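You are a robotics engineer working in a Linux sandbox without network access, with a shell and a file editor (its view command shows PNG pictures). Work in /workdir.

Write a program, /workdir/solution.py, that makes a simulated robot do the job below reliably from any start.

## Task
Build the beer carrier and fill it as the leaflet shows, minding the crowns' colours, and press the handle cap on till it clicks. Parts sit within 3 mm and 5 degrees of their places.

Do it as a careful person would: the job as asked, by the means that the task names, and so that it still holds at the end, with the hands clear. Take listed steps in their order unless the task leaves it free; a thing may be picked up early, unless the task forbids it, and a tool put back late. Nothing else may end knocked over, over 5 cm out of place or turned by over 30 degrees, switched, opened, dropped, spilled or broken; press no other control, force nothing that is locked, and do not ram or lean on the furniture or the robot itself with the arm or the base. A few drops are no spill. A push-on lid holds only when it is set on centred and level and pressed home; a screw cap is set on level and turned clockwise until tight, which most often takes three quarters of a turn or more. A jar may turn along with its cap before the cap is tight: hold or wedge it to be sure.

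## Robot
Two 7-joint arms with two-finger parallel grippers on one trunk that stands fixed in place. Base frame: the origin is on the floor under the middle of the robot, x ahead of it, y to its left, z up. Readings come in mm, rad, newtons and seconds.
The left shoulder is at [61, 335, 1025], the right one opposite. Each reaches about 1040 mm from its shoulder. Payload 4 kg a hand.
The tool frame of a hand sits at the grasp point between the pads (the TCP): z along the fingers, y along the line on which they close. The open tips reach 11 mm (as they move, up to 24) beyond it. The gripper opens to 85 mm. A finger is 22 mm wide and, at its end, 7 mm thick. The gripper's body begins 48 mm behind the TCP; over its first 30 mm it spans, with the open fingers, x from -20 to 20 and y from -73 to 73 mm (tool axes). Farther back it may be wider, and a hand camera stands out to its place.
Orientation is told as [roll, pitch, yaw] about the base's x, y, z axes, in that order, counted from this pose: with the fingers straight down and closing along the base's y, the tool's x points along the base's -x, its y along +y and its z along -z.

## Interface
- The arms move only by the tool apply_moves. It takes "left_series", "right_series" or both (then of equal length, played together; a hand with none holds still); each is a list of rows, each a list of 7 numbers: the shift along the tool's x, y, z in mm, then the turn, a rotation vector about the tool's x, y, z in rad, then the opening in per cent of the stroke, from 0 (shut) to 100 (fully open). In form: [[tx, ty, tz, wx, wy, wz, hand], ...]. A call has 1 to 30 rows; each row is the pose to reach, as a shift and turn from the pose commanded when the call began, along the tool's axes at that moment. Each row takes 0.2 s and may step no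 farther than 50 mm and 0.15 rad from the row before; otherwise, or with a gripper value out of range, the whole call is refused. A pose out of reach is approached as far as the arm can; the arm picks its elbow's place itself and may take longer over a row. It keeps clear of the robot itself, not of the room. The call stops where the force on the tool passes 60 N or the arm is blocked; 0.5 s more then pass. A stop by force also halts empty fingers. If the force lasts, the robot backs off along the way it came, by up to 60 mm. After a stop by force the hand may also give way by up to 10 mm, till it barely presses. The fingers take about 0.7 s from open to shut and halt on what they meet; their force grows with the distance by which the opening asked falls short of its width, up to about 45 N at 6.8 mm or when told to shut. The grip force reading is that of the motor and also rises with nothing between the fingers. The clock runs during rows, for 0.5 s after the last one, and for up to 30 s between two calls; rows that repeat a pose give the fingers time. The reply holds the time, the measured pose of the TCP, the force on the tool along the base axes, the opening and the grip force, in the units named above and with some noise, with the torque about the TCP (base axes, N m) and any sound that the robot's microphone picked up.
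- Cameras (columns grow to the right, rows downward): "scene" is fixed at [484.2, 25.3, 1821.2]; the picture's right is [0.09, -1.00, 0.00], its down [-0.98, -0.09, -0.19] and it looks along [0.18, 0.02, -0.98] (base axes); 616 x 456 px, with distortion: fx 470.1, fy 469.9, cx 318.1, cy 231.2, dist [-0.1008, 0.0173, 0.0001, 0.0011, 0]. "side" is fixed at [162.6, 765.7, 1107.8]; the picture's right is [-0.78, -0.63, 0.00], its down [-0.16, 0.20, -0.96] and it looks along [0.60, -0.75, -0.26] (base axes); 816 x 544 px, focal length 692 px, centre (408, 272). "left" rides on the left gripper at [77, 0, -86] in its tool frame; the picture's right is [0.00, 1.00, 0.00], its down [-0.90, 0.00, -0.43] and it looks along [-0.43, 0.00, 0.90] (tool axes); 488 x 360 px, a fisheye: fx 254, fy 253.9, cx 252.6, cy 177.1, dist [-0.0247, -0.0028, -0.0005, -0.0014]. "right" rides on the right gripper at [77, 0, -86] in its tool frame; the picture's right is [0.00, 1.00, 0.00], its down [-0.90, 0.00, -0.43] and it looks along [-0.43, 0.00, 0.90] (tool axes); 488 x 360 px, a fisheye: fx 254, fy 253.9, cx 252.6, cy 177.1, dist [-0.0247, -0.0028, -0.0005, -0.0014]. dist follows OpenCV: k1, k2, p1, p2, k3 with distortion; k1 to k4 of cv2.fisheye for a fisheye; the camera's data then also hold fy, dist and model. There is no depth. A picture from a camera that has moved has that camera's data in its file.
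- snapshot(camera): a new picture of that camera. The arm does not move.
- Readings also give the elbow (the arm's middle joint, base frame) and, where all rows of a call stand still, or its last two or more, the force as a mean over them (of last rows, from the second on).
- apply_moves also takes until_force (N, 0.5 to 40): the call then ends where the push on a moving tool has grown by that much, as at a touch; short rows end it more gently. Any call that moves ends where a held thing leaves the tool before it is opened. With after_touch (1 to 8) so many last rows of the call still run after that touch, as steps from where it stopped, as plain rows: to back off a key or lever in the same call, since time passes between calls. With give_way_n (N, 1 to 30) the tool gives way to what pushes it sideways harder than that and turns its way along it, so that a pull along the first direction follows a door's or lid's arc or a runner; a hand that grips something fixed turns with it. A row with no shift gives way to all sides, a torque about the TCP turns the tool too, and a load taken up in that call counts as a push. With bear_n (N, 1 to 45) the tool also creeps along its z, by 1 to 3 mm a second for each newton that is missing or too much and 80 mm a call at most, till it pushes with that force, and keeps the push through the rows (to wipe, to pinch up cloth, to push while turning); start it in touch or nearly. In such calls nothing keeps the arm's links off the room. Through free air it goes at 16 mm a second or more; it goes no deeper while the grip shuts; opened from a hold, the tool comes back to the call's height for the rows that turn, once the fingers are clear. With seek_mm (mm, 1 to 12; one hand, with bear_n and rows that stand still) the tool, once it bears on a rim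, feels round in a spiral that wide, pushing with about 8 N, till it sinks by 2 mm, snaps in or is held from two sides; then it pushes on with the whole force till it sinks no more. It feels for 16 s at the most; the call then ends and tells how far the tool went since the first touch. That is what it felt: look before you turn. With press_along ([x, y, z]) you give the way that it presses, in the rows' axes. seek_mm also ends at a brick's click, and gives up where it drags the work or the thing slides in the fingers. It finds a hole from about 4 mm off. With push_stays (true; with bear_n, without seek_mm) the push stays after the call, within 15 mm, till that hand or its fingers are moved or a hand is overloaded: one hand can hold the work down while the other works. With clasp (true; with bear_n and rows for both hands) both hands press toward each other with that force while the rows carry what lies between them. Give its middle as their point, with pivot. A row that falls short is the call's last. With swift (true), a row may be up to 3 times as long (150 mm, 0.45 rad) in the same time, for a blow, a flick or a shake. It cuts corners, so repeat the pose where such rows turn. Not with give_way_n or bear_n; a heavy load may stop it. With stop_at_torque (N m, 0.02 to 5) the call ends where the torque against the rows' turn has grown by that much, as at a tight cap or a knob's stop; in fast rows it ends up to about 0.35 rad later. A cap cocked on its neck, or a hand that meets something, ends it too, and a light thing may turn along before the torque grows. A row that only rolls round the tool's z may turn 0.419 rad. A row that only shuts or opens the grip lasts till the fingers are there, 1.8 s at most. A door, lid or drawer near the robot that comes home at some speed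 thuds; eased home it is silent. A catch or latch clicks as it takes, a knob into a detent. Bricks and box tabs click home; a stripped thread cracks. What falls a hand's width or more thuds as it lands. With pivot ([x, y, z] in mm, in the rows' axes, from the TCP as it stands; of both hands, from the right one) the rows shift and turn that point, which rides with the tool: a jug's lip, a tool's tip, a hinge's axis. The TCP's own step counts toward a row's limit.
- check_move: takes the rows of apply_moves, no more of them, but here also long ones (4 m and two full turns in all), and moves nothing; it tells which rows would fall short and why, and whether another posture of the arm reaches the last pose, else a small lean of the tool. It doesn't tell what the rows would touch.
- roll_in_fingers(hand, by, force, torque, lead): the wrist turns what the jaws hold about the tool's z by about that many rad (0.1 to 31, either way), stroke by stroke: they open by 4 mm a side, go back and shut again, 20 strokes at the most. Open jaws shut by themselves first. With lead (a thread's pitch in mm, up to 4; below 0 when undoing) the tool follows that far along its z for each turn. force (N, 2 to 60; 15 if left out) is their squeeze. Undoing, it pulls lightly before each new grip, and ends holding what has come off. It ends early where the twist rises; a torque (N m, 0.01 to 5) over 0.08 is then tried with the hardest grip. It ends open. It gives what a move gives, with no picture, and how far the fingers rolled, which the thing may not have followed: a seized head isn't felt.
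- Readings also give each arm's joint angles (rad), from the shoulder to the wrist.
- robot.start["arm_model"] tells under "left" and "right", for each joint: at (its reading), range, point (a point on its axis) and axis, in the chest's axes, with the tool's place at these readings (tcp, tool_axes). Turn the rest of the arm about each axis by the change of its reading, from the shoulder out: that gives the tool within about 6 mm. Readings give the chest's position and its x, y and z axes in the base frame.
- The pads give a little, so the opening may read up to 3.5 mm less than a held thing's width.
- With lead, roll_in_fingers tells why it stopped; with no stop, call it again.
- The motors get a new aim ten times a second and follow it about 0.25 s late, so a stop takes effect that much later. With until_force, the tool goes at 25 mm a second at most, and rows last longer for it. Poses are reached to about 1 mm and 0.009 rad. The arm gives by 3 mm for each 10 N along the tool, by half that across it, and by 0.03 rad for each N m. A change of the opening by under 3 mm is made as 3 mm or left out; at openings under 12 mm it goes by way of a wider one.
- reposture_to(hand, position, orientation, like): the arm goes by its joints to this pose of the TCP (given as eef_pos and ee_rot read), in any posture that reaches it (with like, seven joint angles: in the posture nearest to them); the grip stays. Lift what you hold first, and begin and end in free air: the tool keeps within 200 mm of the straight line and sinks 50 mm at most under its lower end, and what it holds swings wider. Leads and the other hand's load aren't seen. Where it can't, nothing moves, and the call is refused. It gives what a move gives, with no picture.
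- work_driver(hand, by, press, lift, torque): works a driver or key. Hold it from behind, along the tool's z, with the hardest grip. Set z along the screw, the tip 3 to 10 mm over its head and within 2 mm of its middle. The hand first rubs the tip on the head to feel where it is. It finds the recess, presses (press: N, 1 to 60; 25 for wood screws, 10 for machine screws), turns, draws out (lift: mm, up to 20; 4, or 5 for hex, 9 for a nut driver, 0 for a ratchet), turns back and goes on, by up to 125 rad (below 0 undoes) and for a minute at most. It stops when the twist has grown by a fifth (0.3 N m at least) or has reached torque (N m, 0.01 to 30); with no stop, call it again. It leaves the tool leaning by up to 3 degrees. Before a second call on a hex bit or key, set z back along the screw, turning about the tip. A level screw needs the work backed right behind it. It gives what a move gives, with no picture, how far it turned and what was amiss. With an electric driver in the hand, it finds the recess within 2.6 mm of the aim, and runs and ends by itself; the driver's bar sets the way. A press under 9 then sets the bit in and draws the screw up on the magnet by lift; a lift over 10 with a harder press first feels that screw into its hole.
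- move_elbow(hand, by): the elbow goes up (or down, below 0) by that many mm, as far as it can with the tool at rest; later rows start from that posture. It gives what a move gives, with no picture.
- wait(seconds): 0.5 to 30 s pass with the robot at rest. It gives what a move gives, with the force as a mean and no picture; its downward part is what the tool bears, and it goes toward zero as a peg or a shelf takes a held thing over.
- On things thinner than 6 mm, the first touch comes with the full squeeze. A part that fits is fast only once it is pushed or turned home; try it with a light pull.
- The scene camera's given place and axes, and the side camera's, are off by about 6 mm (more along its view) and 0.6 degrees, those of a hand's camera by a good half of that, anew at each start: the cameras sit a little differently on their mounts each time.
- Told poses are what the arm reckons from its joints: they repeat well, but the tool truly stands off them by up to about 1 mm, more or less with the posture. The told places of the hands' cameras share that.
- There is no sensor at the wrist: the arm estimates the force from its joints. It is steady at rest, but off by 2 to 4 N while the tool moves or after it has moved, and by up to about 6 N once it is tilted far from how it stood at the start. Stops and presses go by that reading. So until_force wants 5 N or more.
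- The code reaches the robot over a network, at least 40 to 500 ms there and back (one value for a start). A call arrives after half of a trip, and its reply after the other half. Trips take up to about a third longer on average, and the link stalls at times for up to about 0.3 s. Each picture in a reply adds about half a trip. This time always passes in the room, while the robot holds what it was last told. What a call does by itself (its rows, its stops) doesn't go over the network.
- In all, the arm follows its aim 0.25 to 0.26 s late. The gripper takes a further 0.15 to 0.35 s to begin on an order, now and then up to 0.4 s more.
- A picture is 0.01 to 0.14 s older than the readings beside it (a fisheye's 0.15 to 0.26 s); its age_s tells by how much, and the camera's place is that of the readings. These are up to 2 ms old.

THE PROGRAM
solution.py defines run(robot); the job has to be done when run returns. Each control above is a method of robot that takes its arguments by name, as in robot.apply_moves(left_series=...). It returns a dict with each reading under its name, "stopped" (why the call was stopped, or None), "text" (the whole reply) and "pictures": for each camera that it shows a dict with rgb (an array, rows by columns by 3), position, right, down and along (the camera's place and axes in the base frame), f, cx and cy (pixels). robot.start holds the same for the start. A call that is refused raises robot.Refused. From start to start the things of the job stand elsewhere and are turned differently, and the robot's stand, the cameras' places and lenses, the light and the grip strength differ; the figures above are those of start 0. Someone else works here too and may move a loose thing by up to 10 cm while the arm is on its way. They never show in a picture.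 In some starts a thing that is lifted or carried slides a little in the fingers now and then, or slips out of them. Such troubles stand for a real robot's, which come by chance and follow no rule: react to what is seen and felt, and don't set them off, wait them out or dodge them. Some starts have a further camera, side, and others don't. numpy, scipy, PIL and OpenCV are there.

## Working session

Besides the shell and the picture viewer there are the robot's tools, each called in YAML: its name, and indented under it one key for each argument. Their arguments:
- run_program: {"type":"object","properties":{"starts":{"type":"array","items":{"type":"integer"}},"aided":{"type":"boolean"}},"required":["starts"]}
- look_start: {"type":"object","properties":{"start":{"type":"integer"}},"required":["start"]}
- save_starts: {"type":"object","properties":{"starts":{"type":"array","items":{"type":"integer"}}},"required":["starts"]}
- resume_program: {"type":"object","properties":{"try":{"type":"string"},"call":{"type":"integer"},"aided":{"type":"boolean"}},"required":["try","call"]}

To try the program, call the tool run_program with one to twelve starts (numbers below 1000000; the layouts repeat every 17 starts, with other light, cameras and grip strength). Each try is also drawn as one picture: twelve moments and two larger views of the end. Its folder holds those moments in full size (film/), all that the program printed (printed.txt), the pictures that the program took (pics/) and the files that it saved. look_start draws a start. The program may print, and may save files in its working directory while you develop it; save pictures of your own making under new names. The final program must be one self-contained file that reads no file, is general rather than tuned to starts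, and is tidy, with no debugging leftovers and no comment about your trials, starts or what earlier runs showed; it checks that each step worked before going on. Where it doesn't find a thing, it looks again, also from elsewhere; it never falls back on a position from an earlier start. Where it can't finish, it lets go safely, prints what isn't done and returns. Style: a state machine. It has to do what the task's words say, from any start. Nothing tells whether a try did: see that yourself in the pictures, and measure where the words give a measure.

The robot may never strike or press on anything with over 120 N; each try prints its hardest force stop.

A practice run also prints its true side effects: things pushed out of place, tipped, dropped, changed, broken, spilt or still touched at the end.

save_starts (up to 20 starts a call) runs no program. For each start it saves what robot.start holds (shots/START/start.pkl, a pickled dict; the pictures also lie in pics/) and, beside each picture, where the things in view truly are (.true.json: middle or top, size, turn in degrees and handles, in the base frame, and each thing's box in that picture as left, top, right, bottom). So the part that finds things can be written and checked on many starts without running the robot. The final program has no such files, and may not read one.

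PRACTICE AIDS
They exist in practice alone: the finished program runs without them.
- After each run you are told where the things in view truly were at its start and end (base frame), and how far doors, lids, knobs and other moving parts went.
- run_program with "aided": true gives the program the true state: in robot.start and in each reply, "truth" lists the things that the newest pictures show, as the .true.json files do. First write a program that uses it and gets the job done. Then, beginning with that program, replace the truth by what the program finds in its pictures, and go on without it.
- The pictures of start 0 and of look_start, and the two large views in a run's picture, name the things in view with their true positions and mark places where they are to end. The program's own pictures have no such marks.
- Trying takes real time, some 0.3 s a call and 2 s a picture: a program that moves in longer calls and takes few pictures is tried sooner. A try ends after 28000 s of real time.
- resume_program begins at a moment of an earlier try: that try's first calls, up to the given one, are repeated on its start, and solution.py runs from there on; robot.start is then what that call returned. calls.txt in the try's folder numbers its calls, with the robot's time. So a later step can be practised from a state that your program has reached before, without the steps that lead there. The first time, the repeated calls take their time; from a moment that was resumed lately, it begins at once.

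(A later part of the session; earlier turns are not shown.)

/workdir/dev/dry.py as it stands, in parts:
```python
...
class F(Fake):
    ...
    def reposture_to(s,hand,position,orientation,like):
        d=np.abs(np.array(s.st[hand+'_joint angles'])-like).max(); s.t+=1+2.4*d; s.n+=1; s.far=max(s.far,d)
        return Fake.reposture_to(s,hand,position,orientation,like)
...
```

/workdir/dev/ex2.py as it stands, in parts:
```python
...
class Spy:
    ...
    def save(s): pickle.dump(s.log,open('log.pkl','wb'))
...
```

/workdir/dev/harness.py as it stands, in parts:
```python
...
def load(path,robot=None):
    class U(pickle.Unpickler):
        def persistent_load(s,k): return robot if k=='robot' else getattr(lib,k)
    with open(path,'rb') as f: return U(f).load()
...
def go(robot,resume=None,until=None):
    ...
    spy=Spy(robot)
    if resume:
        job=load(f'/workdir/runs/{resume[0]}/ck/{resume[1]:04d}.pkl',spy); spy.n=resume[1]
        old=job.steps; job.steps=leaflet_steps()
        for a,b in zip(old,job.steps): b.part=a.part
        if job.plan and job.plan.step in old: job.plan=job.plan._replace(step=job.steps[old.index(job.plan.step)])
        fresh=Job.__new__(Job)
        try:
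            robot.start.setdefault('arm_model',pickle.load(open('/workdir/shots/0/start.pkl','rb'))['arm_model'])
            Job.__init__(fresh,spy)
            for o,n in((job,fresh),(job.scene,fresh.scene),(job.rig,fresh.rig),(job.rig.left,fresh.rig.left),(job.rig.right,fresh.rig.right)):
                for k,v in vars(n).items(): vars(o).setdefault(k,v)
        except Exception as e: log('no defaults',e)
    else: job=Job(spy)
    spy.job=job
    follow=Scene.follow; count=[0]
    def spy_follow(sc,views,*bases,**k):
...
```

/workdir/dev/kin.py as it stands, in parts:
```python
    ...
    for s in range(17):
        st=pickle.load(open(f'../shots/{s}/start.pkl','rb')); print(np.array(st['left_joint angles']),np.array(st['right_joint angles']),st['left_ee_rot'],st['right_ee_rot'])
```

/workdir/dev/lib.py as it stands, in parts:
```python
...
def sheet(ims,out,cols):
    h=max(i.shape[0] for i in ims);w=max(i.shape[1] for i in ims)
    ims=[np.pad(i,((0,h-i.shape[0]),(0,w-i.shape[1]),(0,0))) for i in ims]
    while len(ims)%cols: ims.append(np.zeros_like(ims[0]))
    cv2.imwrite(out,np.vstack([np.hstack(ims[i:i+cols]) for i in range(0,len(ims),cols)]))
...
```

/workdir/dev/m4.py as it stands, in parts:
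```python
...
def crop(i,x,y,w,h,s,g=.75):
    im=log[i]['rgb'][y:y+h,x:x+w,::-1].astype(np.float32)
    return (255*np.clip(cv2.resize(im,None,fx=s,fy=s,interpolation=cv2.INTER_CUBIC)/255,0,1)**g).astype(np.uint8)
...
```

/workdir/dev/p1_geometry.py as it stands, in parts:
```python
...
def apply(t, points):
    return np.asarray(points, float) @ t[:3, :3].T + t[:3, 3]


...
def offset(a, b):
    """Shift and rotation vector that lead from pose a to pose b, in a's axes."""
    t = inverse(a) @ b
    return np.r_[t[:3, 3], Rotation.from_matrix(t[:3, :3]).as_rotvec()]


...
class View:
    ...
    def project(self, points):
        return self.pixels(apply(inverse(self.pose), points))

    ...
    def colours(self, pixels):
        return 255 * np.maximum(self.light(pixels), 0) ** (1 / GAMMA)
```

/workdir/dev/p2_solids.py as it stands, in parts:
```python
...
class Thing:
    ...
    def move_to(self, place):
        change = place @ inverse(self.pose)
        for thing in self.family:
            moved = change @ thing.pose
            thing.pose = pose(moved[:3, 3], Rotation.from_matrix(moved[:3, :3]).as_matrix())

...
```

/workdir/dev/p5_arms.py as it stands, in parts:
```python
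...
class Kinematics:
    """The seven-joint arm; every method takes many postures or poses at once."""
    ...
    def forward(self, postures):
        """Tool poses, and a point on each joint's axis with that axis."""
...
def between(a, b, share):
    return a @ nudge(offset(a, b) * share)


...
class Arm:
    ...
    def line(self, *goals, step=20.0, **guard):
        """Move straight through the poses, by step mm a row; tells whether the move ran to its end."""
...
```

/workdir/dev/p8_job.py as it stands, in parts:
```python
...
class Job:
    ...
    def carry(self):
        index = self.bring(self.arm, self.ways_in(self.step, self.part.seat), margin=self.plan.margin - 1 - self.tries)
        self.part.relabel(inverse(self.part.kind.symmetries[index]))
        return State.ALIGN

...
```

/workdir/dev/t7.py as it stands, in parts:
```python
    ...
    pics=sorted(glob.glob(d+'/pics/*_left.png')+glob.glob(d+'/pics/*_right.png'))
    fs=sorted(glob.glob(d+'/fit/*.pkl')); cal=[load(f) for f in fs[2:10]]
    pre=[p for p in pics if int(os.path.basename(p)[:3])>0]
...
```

View /workdir/v/c.png

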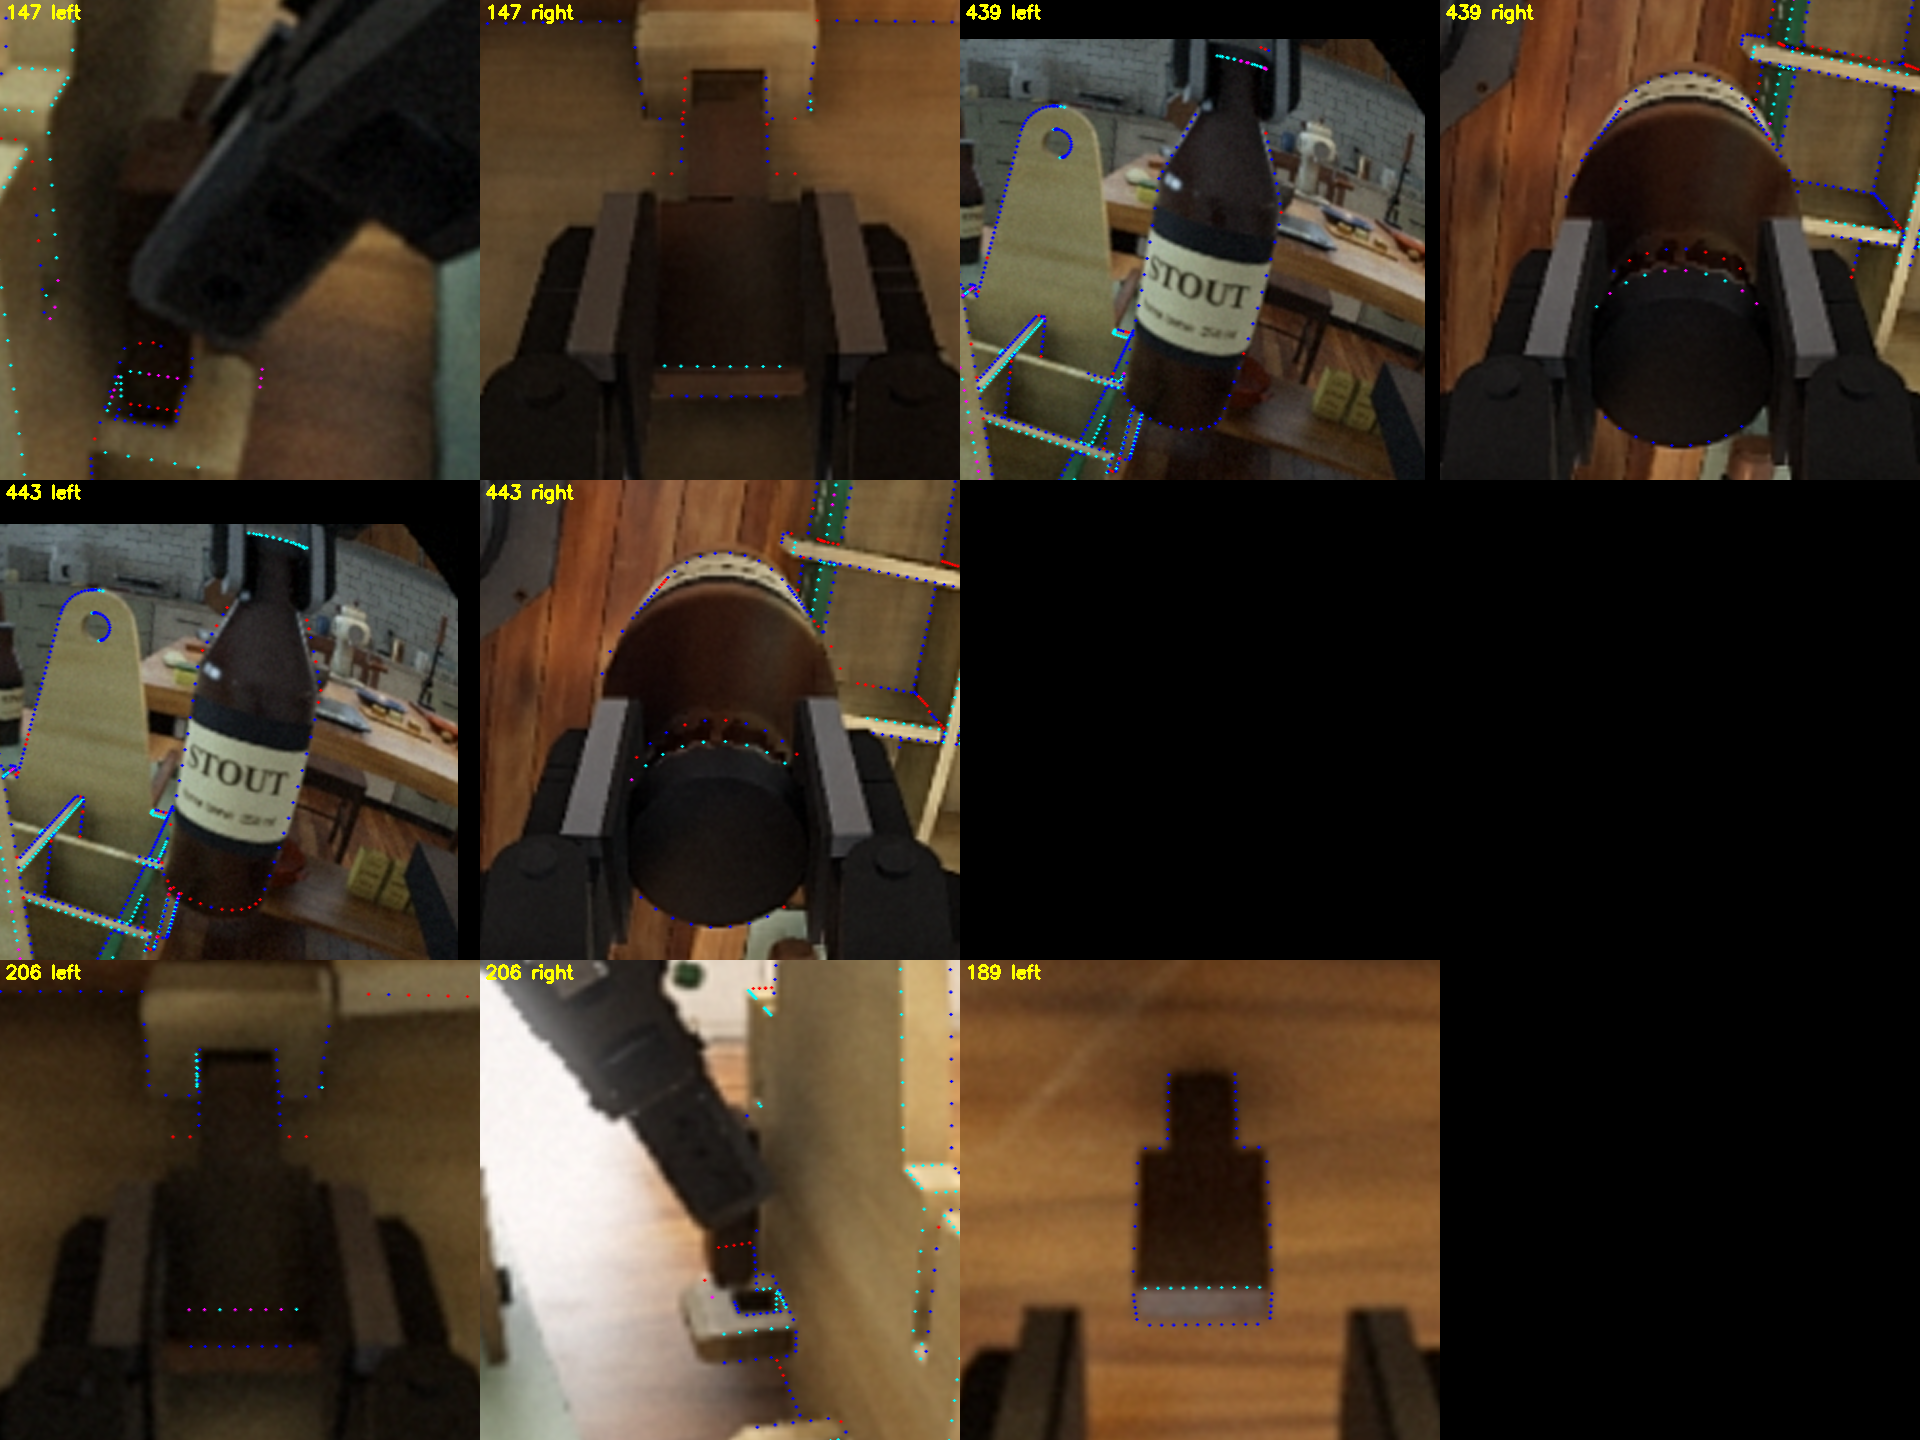

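```bash
cd /workdir; ls runs/009_start9/film; python3 -c "
from PIL import Image
im=Image.open('runs/009_start9/film.png'); print(im.size); im.crop((0,600,1280,1000)).resize((1600,500)).save('v/a.png')"
```

```text
00_0s.png
01_26s.png
02_56s.png
03_77s.png
04_103s.png
05_129s.png
06_158s.png
07_187s.png
08_222s.png
09_263s.png
10_310s.png
11_362s.png
(1280, 1000)
```

View /workdir/v/a.png

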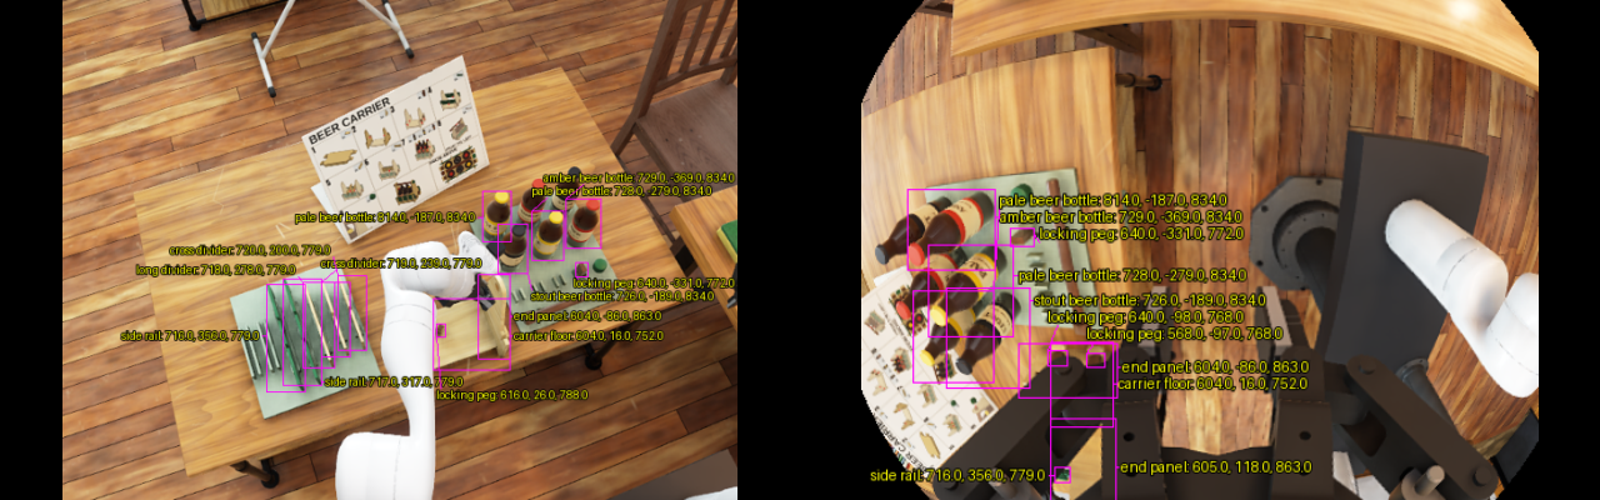

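```bash
cd /workdir/dev; cat fake.py dry.py; cat > t10.py <<'E'
import sys,glob,re
from harness import *
import harness
class Stop(Exception): pass
for run,ck,nref in (('009_start0',215,6),('009_start20',193,1),('009_start24',192,1)):
    class R:
        class Refused(Exception): pass
    job=load(f'/workdir/runs/{run}/ck/{ck:04d}.pkl',R())
    arm=job.arm; cnt=[0]
    def call(control,**k):
        cnt[0]+=1; q0=arm.posture
        print(run,cnt[0],k['hand'],np.round(k['position']),np.round(np.degrees(k['orientation'])),'from',np.round(q0,2),'to',np.round(k['like'],2))
        if cnt[0]>nref+1: raise Stop
        if cnt[0]>1: raise R.Refused()
        h=k['hand']; job.rig.reading.update({h+'_eef_pos':k['position'],h+'_ee_rot':k['orientation'],h+'_joint angles':k['like'],'stopped':None}); arm.hand.move_to(arm.tool)
    job.rig.call=call
    try: job.carry()
    except Stop: pass
print(np.round(arm.kinematics.limits.T,2))
E
python3 t10.py
```

```text
"""Kinematic stand-in for the robot, to check plans without the simulator."""
from lib import *
class Fake:
    class Refused(Exception): pass
    def __init__(s,n):
        s.start=pickle.load(open(f'/workdir/shots/{n}/start.pkl','rb')); s.st=dict(s.start)
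        s.start['truth']=json.load(open(f'/workdir/shots/{n}/pics/000_scene.true.json'))['things']
        s.K={h:Kinematics(s.start,h) for h in('left','right')}; s.calls=0
    def put(s,h,q):
        T=s.K[h].forward(q[None])[0][0]; s.st=dict(s.st); s.calls+=1
        s.st[h+'_joint angles']=q.tolist(); s.st[h+'_eef_pos']=T[:3,3].tolist()
        s.st[h+'_ee_rot']=Rotation.from_matrix(T[:3,:3]@TOOL_AT_REST).as_euler('xyz').tolist(); return s.st
    def reposture_to(s,hand,position,orientation,like):
        T=pose(position,Rotation.from_euler('xyz',orientation).as_matrix()@TOOL_AT_REST)
        return s.put(hand,s.K[hand].reach(np.array([like]),T)[0][0])
    def apply_moves(s,left_series=None,right_series=None,**k):
        for h,rows in(('left',left_series),('right',right_series)):
            if rows:
                T=toolpose(s.st,h); q=np.array([s.st[h+'_joint angles']])
                for r in rows:
                    q,ok=s.K[h].reach(q,T@nudge(np.array(r[:6])),5)
                    if not ok[0]: print('FAKE: row not reached',h,q)
                s.put(h,q[0]); s.st[h+'_finger_gap']=max(rows[-1][6]*.85,6)
        return s.st
    def wait(s,seconds): return s.st
    def snapshot(s,camera):
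        return {'pictures':{camera:s.start['pictures'][camera]},'truth':s.start['truth']}
"""Plans the whole job on the kinematic stand-in, with perfect vision."""
import lib,sys,time
from lib import *
from fake import Fake
LAY=pickle.load(open('/workdir/dev/layouts.pkl','rb'))
class F(Fake):
    t=0; verbose=False
    def put(s,h,q): r=Fake.put(s,h,q); r['stopped']=None; return r
    def reposture_to(s,hand,position,orientation,like):
        d=np.abs(np.array(s.st[hand+'_joint angles'])-like).max(); s.t+=1+2.4*d; s.n+=1; s.far=max(s.far,d)
        return Fake.reposture_to(s,hand,position,orientation,like)
    def apply_moves(s,**k):
        j=s.job
        if j.pressing and len(k.get(j.pressing.name+'_series',[]))==6: k={**k,j.pressing.name+'_series':k[j.pressing.name+'_series'][:3]}
        r=Fake.apply_moves(s,**k)
        for h in('left','right'):
            if h+'_series' in k:
                if k[h+'_series'][-1][6]==0:
                    A=getattr(j.rig,h); r[h+'_finger_gap']=A.width if A.held else 30 if j.state is State.SET_FLOOR else j.plan.grip.width if A is j.arm else 0
        r['text']='heard: snap'; return r
    def floor_touch(s): pass
_travel=Arm.travel
def travel(s,ways,gap=None,spare=(),margin=2.,thorough=True):
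    try: return _travel(s,ways,gap,spare,margin,thorough)
    except NoWay:
        if thorough: print('   NOWAY',s.name,'now',round(s.clearance(s.posture[None]),1),why(s,ways,gap,spare,margin))
        raise
Arm.travel=travel
VERB=len(sys.argv)>1 and sys.argv[1]=='v'
def dry(n,verbose):
    f=F(n); f.n=0; f.far=0; j=f.job=Job(f); sc=j.scene
    poses=dict(zip((sc.floor,sc.rack,sc.mat),LAY[n]))
    def find(view,base,*a): base.rest_on(None,base.pose,LOOSE); base.put(poses[base]); return True
    sc.find=find; sc.follow=lambda *a:None; sc.match=lambda *a:1; sc.calibrate=sc.settle=sc.adopt=lambda *v:None
    bs=[p for p in sc.parts if p.kind is BOTTLES]; sc.crown_colour=lambda v,b:['black','yellow','red','yellow','red','black'][bs.index(b)]
    j.short_of_seat=lambda:np.zeros(3)
    f.pressed=lambda:None
    t0=time.time(); line=''
    while j.state is not State.END:
        st=j.state; t=time.time(); ft=f.t; f.n=0; f.far=0; j.advance()
        if st is State.CHOOSE and j.state is State.FETCH:
            if verbose: print(line)
            line=f'{j.step.name[:26]:26} {j.arm.name[0]} part{sc.parts.index(j.part)} grip{[g is j.plan.grip for g in j.part.kind.grips].index(True)} cost {j.plan.cost:.1f} |'
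        if f.n or time.time()-t>1: line+=f' {st.value} {f.n}x {f.t-ft:.0f}s cpu{time.time()-t:.1f}'
    print(line); print('start',n,'done',sum(s.part is not None for s in j.steps),'of',len(j.steps),f'transit {f.t:.0f}s cpu {time.time()-t0:.0f}s calls {f.calls}')
if __name__=='__main__':
    for n in sys.argv[2:]: dry(int(n),sys.argv[1]=='v')
009_start0 1 right [ 482. -323.  869.] [  0.  30. 176.] from [-0.29  0.62 -0.48  1.94 -1.82 -0.34  1.82] to [-0.45  0.42 -0.65  2.36 -1.28 -0.35  1.19]
009_start0 2 right [ 501. -234. 1048.] [   0.   30. -163.] from [-0.45  0.42 -0.65  2.36 -1.28 -0.35  1.19] to [ 0.17  0.02  0.01  1.98 -0.12  0.62  0.21]
009_start0 3 right [ 486. -234.  975.] [   0.   30. -168.] from [-0.45  0.42 -0.65  2.36 -1.28 -0.35  1.19] to [ 0.22  0.09 -0.    2.17  0.02  0.35 -0.03]
009_start0 4 right [ 550. -146.  962.] [  -0.   30. -134.] from [-0.45  0.42 -0.65  2.36 -1.28 -0.35  1.19] to [ 0.18  0.34 -0.    1.89 -0.6   0.56  1.09]
009_start0 5 right [ 550. -146.  962.] [  -0.   30. -153.] from [-0.45  0.42 -0.65  2.36 -1.28 -0.35  1.19] to [ 0.3   0.3  -0.01  1.95 -0.22  0.38  0.35]
009_start0 6 right [ 486. -234.  975.] [  -0.   30. -155.] from [-0.45  0.42 -0.65  2.36 -1.28 -0.35  1.19] to [ 0.1   0.11  0.    2.16 -0.44  0.41  0.71]
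009_start0 7 right [ 550. -146.  962.] [  -0.   30. -160.] from [-0.45  0.42 -0.65  2.36 -1.28 -0.35  1.19] to [ 0.89  0.34  0.69  1.97 -0.62  0.44  0.58]
009_start0 8 right [ 550. -146.  962.] [  -0.   31. -120.] from [-0.45  0.42 -0.65  2.36 -1.28 -0.35  1.19] to [-0.29  0.46 -0.57  1.79 -0.28  0.62  1.07]
009_start20 1 left [ 557.   54. 1043.] [ -1. -27.  66.] from [ 0.51  0.92 -0.05  1.17  0.48  0.68  2.26] to [ 0.75  0.73 -0.    0.91  0.46  1.65  1.25]
009_start20 2 left [ 512.  121. 1028.] [   1.  -27. -153.] from [ 0.75  0.73 -0.    0.91  0.46  1.65  1.25] to [ 0.24  0.73  0.    0.95 -0.32  1.81 -0.73]
009_start20 3 left [ 517.   79. 1108.] [ -1. -29.  38.] from [ 0.75  0.73 -0.    0.91  0.46  1.65  1.25] to [0.79 0.4  0.   1.28 0.5  1.4  1.62]
009_start24 1 left [ 556.   49. 1043.] [ -1. -27.  66.] from [ 0.52  0.94 -0.06  1.13  0.48  0.72  2.26] to [ 0.75  0.74 -0.    0.89  0.45  1.66  1.25]
009_start24 2 left [ 509.  116. 1028.] [   1.  -27. -153.] from [ 0.75  0.74 -0.    0.89  0.45  1.66  1.25] to [ 0.25  0.73  0.    0.96 -0.32  1.81 -0.74]
009_start24 3 left [426.  99. 932.] [ -0. -31.  -5.] from [ 0.75  0.74 -0.    0.89  0.45  1.66  1.25] to [0.8  0.22 0.   2.21 0.91 0.43 1.65]
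[[-3.05 -2.2  -3.05  0.03 -3.05 -2.04 -3.05]
 [ 3.05  2.2   3.05  2.53  3.05  2.04  3.05]]
```

```bash
cd /workdir; cat > solution.py <<'E'
import sys; sys.path.insert(0,'/workdir/dev')
from lib import *
def run(robot):
    K=Kinematics(pickle.load(open('/workdir/shots/0/start.pkl','rb')),'right')
    st=[robot.start]
    def go(q,tag,like=True):
        T=K.forward(np.array([q],float))[0][0]
        k=dict(like=list(map(float,q))) if like else {}
        try:
            r=robot.reposture_to(hand='right',position=T[:3,3].tolist(),orientation=Rotation.from_matrix(T[:3,:3]@TOOL_AT_REST).as_euler('xyz').tolist(),**k); st[0]=r
            print(tag,'ok',np.round(r['right_joint angles'],2),np.round(r['right_eef_pos']),r['stopped']); return True
        except robot.Refused as e: print(tag,'refused',np.round(q,2),np.round(T[:3,3])); return False
    q0=np.array(robot.start['right_joint angles']); print(q0)
    q1=np.array([0.17,0.02,0.01,1.98,-0.12,0.62,0.21])
    go(q1,'full')
    for s in (0.1,0.2,0.3,0.4,0.5,0.7,1.0): go(q0+s*(q1-q0),f'{s}')
    go(q0,'back')
    go(q1,'nolike',False)
E
```

```text
(no output)
```

resume_program:
  try: "009_start0"
  call: 216

```text
start 0: the program ran to its end; ended at 486 s after 10 calls; force stops 0; side effects: wj key3 is still touched; picture: runs/010_start0/film.png
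truly, at the start (base frame, mm): carrier floor middle [673.0, 41.0, 752.0], turned -99.0 degrees; end panel middle [700.0, 459.0, 872.0], turned 3.0 degrees; end panel middle [702.0, 417.0, 872.0], turned 3.0 degrees; side rail middle [703.0, 375.0, 779.0], turned 3.0 degrees; side rail middle [705.0, 336.0, 779.0], turned 3.0 degrees; long divider middle [707.0, 297.0, 779.0], turned 3.0 degrees; cross divider middle [709.0, 258.0, 779.0], turned 3.0 degrees; cross divider middle [710.0, 219.0, 779.0], turned 3.0 degrees; locking peg middle [633.0, -166.0, 772.0], turned -94.0 degrees; locking peg middle [630.0, -218.0, 772.0], turned -94.0 degrees; locking peg middle [627.0, -270.0, 772.0], turned -94.0 degrees; locking peg middle [623.0, -322.0, 772.0], turned -94.0 degrees; stout beer bottle middle [720.0, -187.0, 834.0], turned -144.0 degrees; pale beer bottle middle [714.0, -277.0, 834.0], turned -119.0 degrees; amber beer bottle middle [708.0, -366.0, 834.0], turned -94.0 degrees; pale beer bottle middle [808.0, -193.0, 834.0], turned -69.0 degrees
truly, at the end (base frame, mm): carrier floor middle [599.0, 30.0, 752.0], turned -89.0 degrees; end panel middle [598.0, 132.0, 863.0], turned 1.0 degrees; end panel middle [599.0, -71.0, 863.0], turned 1.0 degrees; side rail middle [703.0, 375.0, 779.0], turned 3.0 degrees; side rail middle [705.0, 336.0, 779.0], turned 3.0 degrees; long divider middle [707.0, 297.0, 779.0], turned 3.0 degrees; cross divider middle [709.0, 258.0, 779.0], turned 3.0 degrees; cross divider middle [710.0, 219.0, 779.0], turned 3.0 degrees; locking peg middle [564.0, -83.0, 768.0], turned -89.0 degrees; locking peg middle [634.0, 144.0, 768.0], turned 91.0 degrees; locking peg middle [636.0, -82.0, 768.0], turned -89.0 degrees; locking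 peg middle [499.0, -236.0, 1021.0], turned -73.0 degrees; stout beer bottle middle [720.0, -187.0, 834.0], turned -144.0 degrees; pale beer bottle middle [714.0, -277.0, 834.0], turned -119.0 degrees; amber beer bottle middle [708.0, -366.0, 834.0], turned -94.0 degrees; pale beer bottle middle [808.0, -193.0, 834.0], turned -69.0 degrees
[-0.47  0.42 -0.69  2.36 -1.31 -0.36  1.23]
full refused [ 0.17  0.02  0.01  1.98 -0.12  0.62  0.21] [ 500. -236. 1048.]
0.1 ok [-0.37  0.37 -0.57  2.32 -1.17 -0.24  1.1 ] [ 507. -296.  891.] None
0.2 ok [-0.34  0.34 -0.53  2.29 -1.02 -0.16  0.97] [ 524. -270.  911.] None
0.3 ok [-0.33  0.31 -0.54  2.25 -1.01 -0.09  0.99] [ 534. -246.  932.] None
0.4 ok [-0.22  0.26 -0.41  2.21 -0.93  0.03  0.92] [ 538. -226.  951.] None
0.5 ok [-0.13  0.22 -0.32  2.17 -0.73  0.13  0.74] [ 537. -211.  969.] None
0.7 ok [ 0.03  0.14 -0.14  2.1  -0.51  0.33  0.55] [ 525. -200. 1000.] None
1.0 ok [ 0.11  0.02 -0.04  1.98 -0.12  0.62  0.22] [ 500. -236. 1048.] None
back refused [-0.47  0.42 -0.69  2.36 -1.31 -0.36  1.23] [ 482. -323.  870.]
nolike ok [ 0.11  0.02 -0.04  1.98 -0.12  0.62  0.22] [ 499. -236. 1048.] None
```

```bash
cd /workdir/dev; python3 - <<'E'
from lib import *
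S=pickle.load(open('/workdir/shots/0/start.pkl','rb'))
for h,a,b in (('right',[-0.45,0.42,-0.65,2.36,-1.28,-0.35,1.19],[0.17,0.02,0.01,1.98,-0.12,0.62,0.21]),('right',[-0.45,0.42,-0.65,2.36,-1.28,-0.35,1.19],[0.22,0.09,0,2.17,0.02,0.35,-0.03]),
 ('left',[0.75,0.73,0,0.91,0.46,1.65,1.25],[0.24,0.73,0,0.95,-0.32,1.81,-0.73]),('left',[0.51,0.92,-0.05,1.17,0.48,0.68,2.26],[0.75,0.73,0,0.91,0.46,1.65,1.25])):
    K=Kinematics(S,h); a=np.array(a); b=np.array(b); s=np.linspace(0,1,11); T=K.forward(a+s[:,None]*(b-a))[0]
    up=T[:,2,:3]
    print(h,'tilt',np.round(np.degrees(np.arccos(-T[:,2,2]))),'up-dev',np.round(np.degrees(np.arccos(np.clip(up@up[0],-1,1)))),'off geodesic',np.round([np.degrees(np.linalg.norm(offset(between(T[0],T[-1],x),t)[3:])) for x,t in zip(s,T)]))
E
```

```text
right tilt [30. 34. 36. 38. 39. 39. 38. 36. 34. 32. 30.] up-dev [ 0.  4.  8. 10. 11. 11. 10.  9.  6.  4.  0.] off geodesic [ 0.  4.  8. 11. 12. 13. 12. 11.  8.  5.  0.]
right tilt [30. 33. 35. 36. 37. 37. 36. 35. 33. 32. 30.] up-dev [0. 3. 6. 8. 9. 9. 8. 7. 5. 3. 0.] off geodesic [ 0.  4.  6.  8. 10. 10. 10.  8.  6.  4.  0.]
left tilt [28. 24. 20. 18. 16. 15. 15. 17. 20. 23. 27.] up-dev [ 0.  4.  8. 11. 12. 13. 12. 11.  9.  5.  1.] off geodesic [ 0.  4.  8. 10. 12. 12. 12. 10.  8.  4.  0.]
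left tilt [28. 27. 26. 26. 25. 25. 25. 26. 26. 27. 28.] up-dev [0. 1. 2. 3. 3. 3. 3. 3. 2. 1. 1.] off geodesic [0. 1. 2. 3. 3. 3. 3. 2. 2. 1. 0.]
```

```bash
cd /workdir; ls runs/009_start24/pics | head -5; ls runs/009_start24/pics | wc -l; grep -h mounts runs/009_start*/log.txt | cut -c1-170; sed -n '179,198p' runs/009_start24/log.txt | cut -c1-210; du -sh runs; df -h . | tail -1; nproc
```

```text
000_left.json
000_left.png
000_right.json
000_right.png
000_scene.json
112
  mounts [3.0 -0.2 -1.3 | -0.2 -0.1 0.1] [2.5 -3.4 3.6 | -0.4 -0.2 -0.0] floor [596.89  29.08 739.56] rpy [-0.08  0.15  0.7 ]
  mounts [-0.2 -1.4 8.6 | 0.1 -0.2 0.1] [0.5 2.2 -7.5 | -0.2 0.0 -0.4] floor [594.02  28.33 739.41] rpy [ 0.02  0.22 -0.09]
  mounts [5.0 1.8 12.8 | -0.3 0.1 0.1] [0.0 -1.3 8.7 | -0.3 0.2 0.4] floor [602.66  22.22 740.31] rpy [-0.01  0.17 -0.09]
  mounts [-1.5 -0.8 -2.5 | -0.3 0.3 0.1] [2.5 1.4 5.7 | -0.1 0.1 0.2] floor [582.97  26.91 740.3 ] rpy [0.05 0.21 0.26]
  mounts [-3.7 5.9 -3.6 | 0.3 -0.1 0.2] [1.8 1.2 0.9 | -0.4 0.4 -0.1] floor [601.09  30.77 739.39] rpy [-0.01  0.09 -0.29]
  mounts [-4.0 -0.2 -5.6 | -0.5 -0.2 -0.3] [0.2 -0.9 -2.1 | -0.2 -0.0 0.0] floor [598.32  16.53 740.09] rpy [-0.01  0.19  0.17]
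  mounts [2.7 0.8 7.5 | -0.4 0.1 0.0] [-4.1 0.3 -3.1 | -0.0 0.5 -0.1] floor [596.11  23.64 739.63] rpy [ 0.1   0.18 -0.1 ]
  mounts [0.9 1.0 9.8 | -0.4 0.1 -0.0] [-0.1 -0.4 -7.6 | 0.2 0.1 -0.1] floor [602.17  14.87 739.77] rpy [-0.03  0.18  0.05]
== carry @164 t343 far left peg, stood on the table
  #165 repos l t348 [ 531.8 -103.8 1037.3] F [1.6, -2.7, 0.8] M [0.42, 0.08, -0.12] gap 12.0   
  #166 repos l t351 [ 560.9  -43.2 1025.7] F [1.2, -2.0, 1.2] M [0.21, 0.05, -0.09] gap 12.0   
  #167 repos l t354 [740.3  17.3 814.1] F [1.3, -1.1, 0.4] M [0.21, -0.05, -0.08] gap 12.0   
== align @167 t354 far left peg, stood on the table
  #168 apply r t355 [ 369.9 -429.9 1099.8] F [0.0, -1.6, 0.2] M [0.17, -0.04, 0.06] gap 85.2 rows 2 [0. 0. 0.]  
  #169 repos r t359 [ 425.6 -206.7 1082.1] F [1.1, -3.9, 0.7] M [0.42, 0.13, 0.38] gap 85.2   
  #170 repos r t364 [541.   16.4 883.7] F [1.2, -2.9, 1.9] M [0.3, 0.23, 0.39] gap 85.2   
  #171 repos r t365 [601.5  16.7 823.9] F [1.0, -4.7, 2.9] M [0.5, 0.32, 0.67] gap 85.2   
  FIT 0174_26 floor moved [1.1 0.5 0.5 | 0.0 -0.1 -0.0] 0.85/170 0.97/206 ; peg moved [1.3 -0.0 -0.1 | 0.0 -0.4 0.0] 1.00/6 1.00/19 cpu 0.9
  #175 apply l t368 [740.9  18.4 814.9] F [1.1, -0.6, -0.4] M [0.07, 0.05, -0.15] gap 12.0 rows 1 [-1.3 -1.  -0.6] {'until_force': 10} 
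== lower @175 t368 far left peg, stood on the table
  #176 apply l t371 [740.6  18.2 790. ] F [-1.9, -1.2, 5.1] M [0.4, -0.15, 0.06] gap 12.0 rows 12 [-14.4  -0.   24.6] {'until_force': 10} 
  short [ 0.02 -0.17  0.59]
== release @176 t371 far left peg, stood on the table
  #177 apply l t373 [740.5  18.3 790. ] F [-0.1, -2.1, -0.1] M [0.28, -0.28, 0.08] gap 22.5 rows 2 [0. 0. 0.]  
  #178 apply l t375 [740.6  41.  825. ] F [1.2, -1.8, -1.6] M [0.15, -0.09, -0.06] gap 22.8 rows 6 [  0.   0. -45.]  
== check @178 t375 far left peg, stood on the table
  FIT 0181_27 floor moved [0.2 0.1 0.2 | -0.0 -0.0 -0.1] 0.83/192 0.96/206 ; peg moved [-0.2 -0.2 1.1 | 0.2 -0.2 -0.4] 0.83/30 1.00/41 cpu 1.1
  placed far left peg, stood on the table [-0.1 0.0 0.8 | 0.2 -0.2 -0.3] floor [600.8   16.91 739.7 ] rpy [0.05 0.04 0.29]
1.1G	runs
/dev/vda        252G  2.6G   79G   4% /
2
```

```bash
cd /workdir/dev; cat > t11.py <<'E'
import glob,sys
from harness import *
ims=[]
for run in sorted(glob.glob('/workdir/runs/009_*')):
    fs=sorted(glob.glob(run+'/fit/*.pkl')); sc=load(fs[-1])[0]
    for name in('left','right'):
        for f in fs[2:11]:
            v=load(f)[1][0]
            if v.name==name: break
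        hand=v.hands[name=='right'].pose
        v.pose=v.told@sc.rig.mounts[name]
        y,z=np.meshgrid(np.arange(30,60,.125),np.arange(20,-36,-.125))
        rows=[]
        for s in(-1,1):
            P=np.stack([np.full_like(y,11.),(s*y)[:,::s],z],-1)
            im=v.colours(v.project(apply(hand,P))); im=np.clip((im/255)**.6*300,0,255).astype(np.uint8)[...,::-1].copy()
            for zz in(10,0,-10,-20,-30): cv2.line(im,(0,int((20-zz)*8)),(240,int((20-zz)*8)),(0,255,0),1)
            xx=int((42.5-30)*8) if s>0 else int((60-42.5)*8); cv2.line(im,(xx,0),(xx,448),(0,255,255),1)
            rows.append(im)
        im=np.hstack(rows); cv2.putText(im,run[-7:]+name,(5,18),0,.6,(0,255,255),2); ims.append(im)
sheet(ims,'/workdir/v/a.png',4)
E
python3 t11.py
```

```text
(no output)
```

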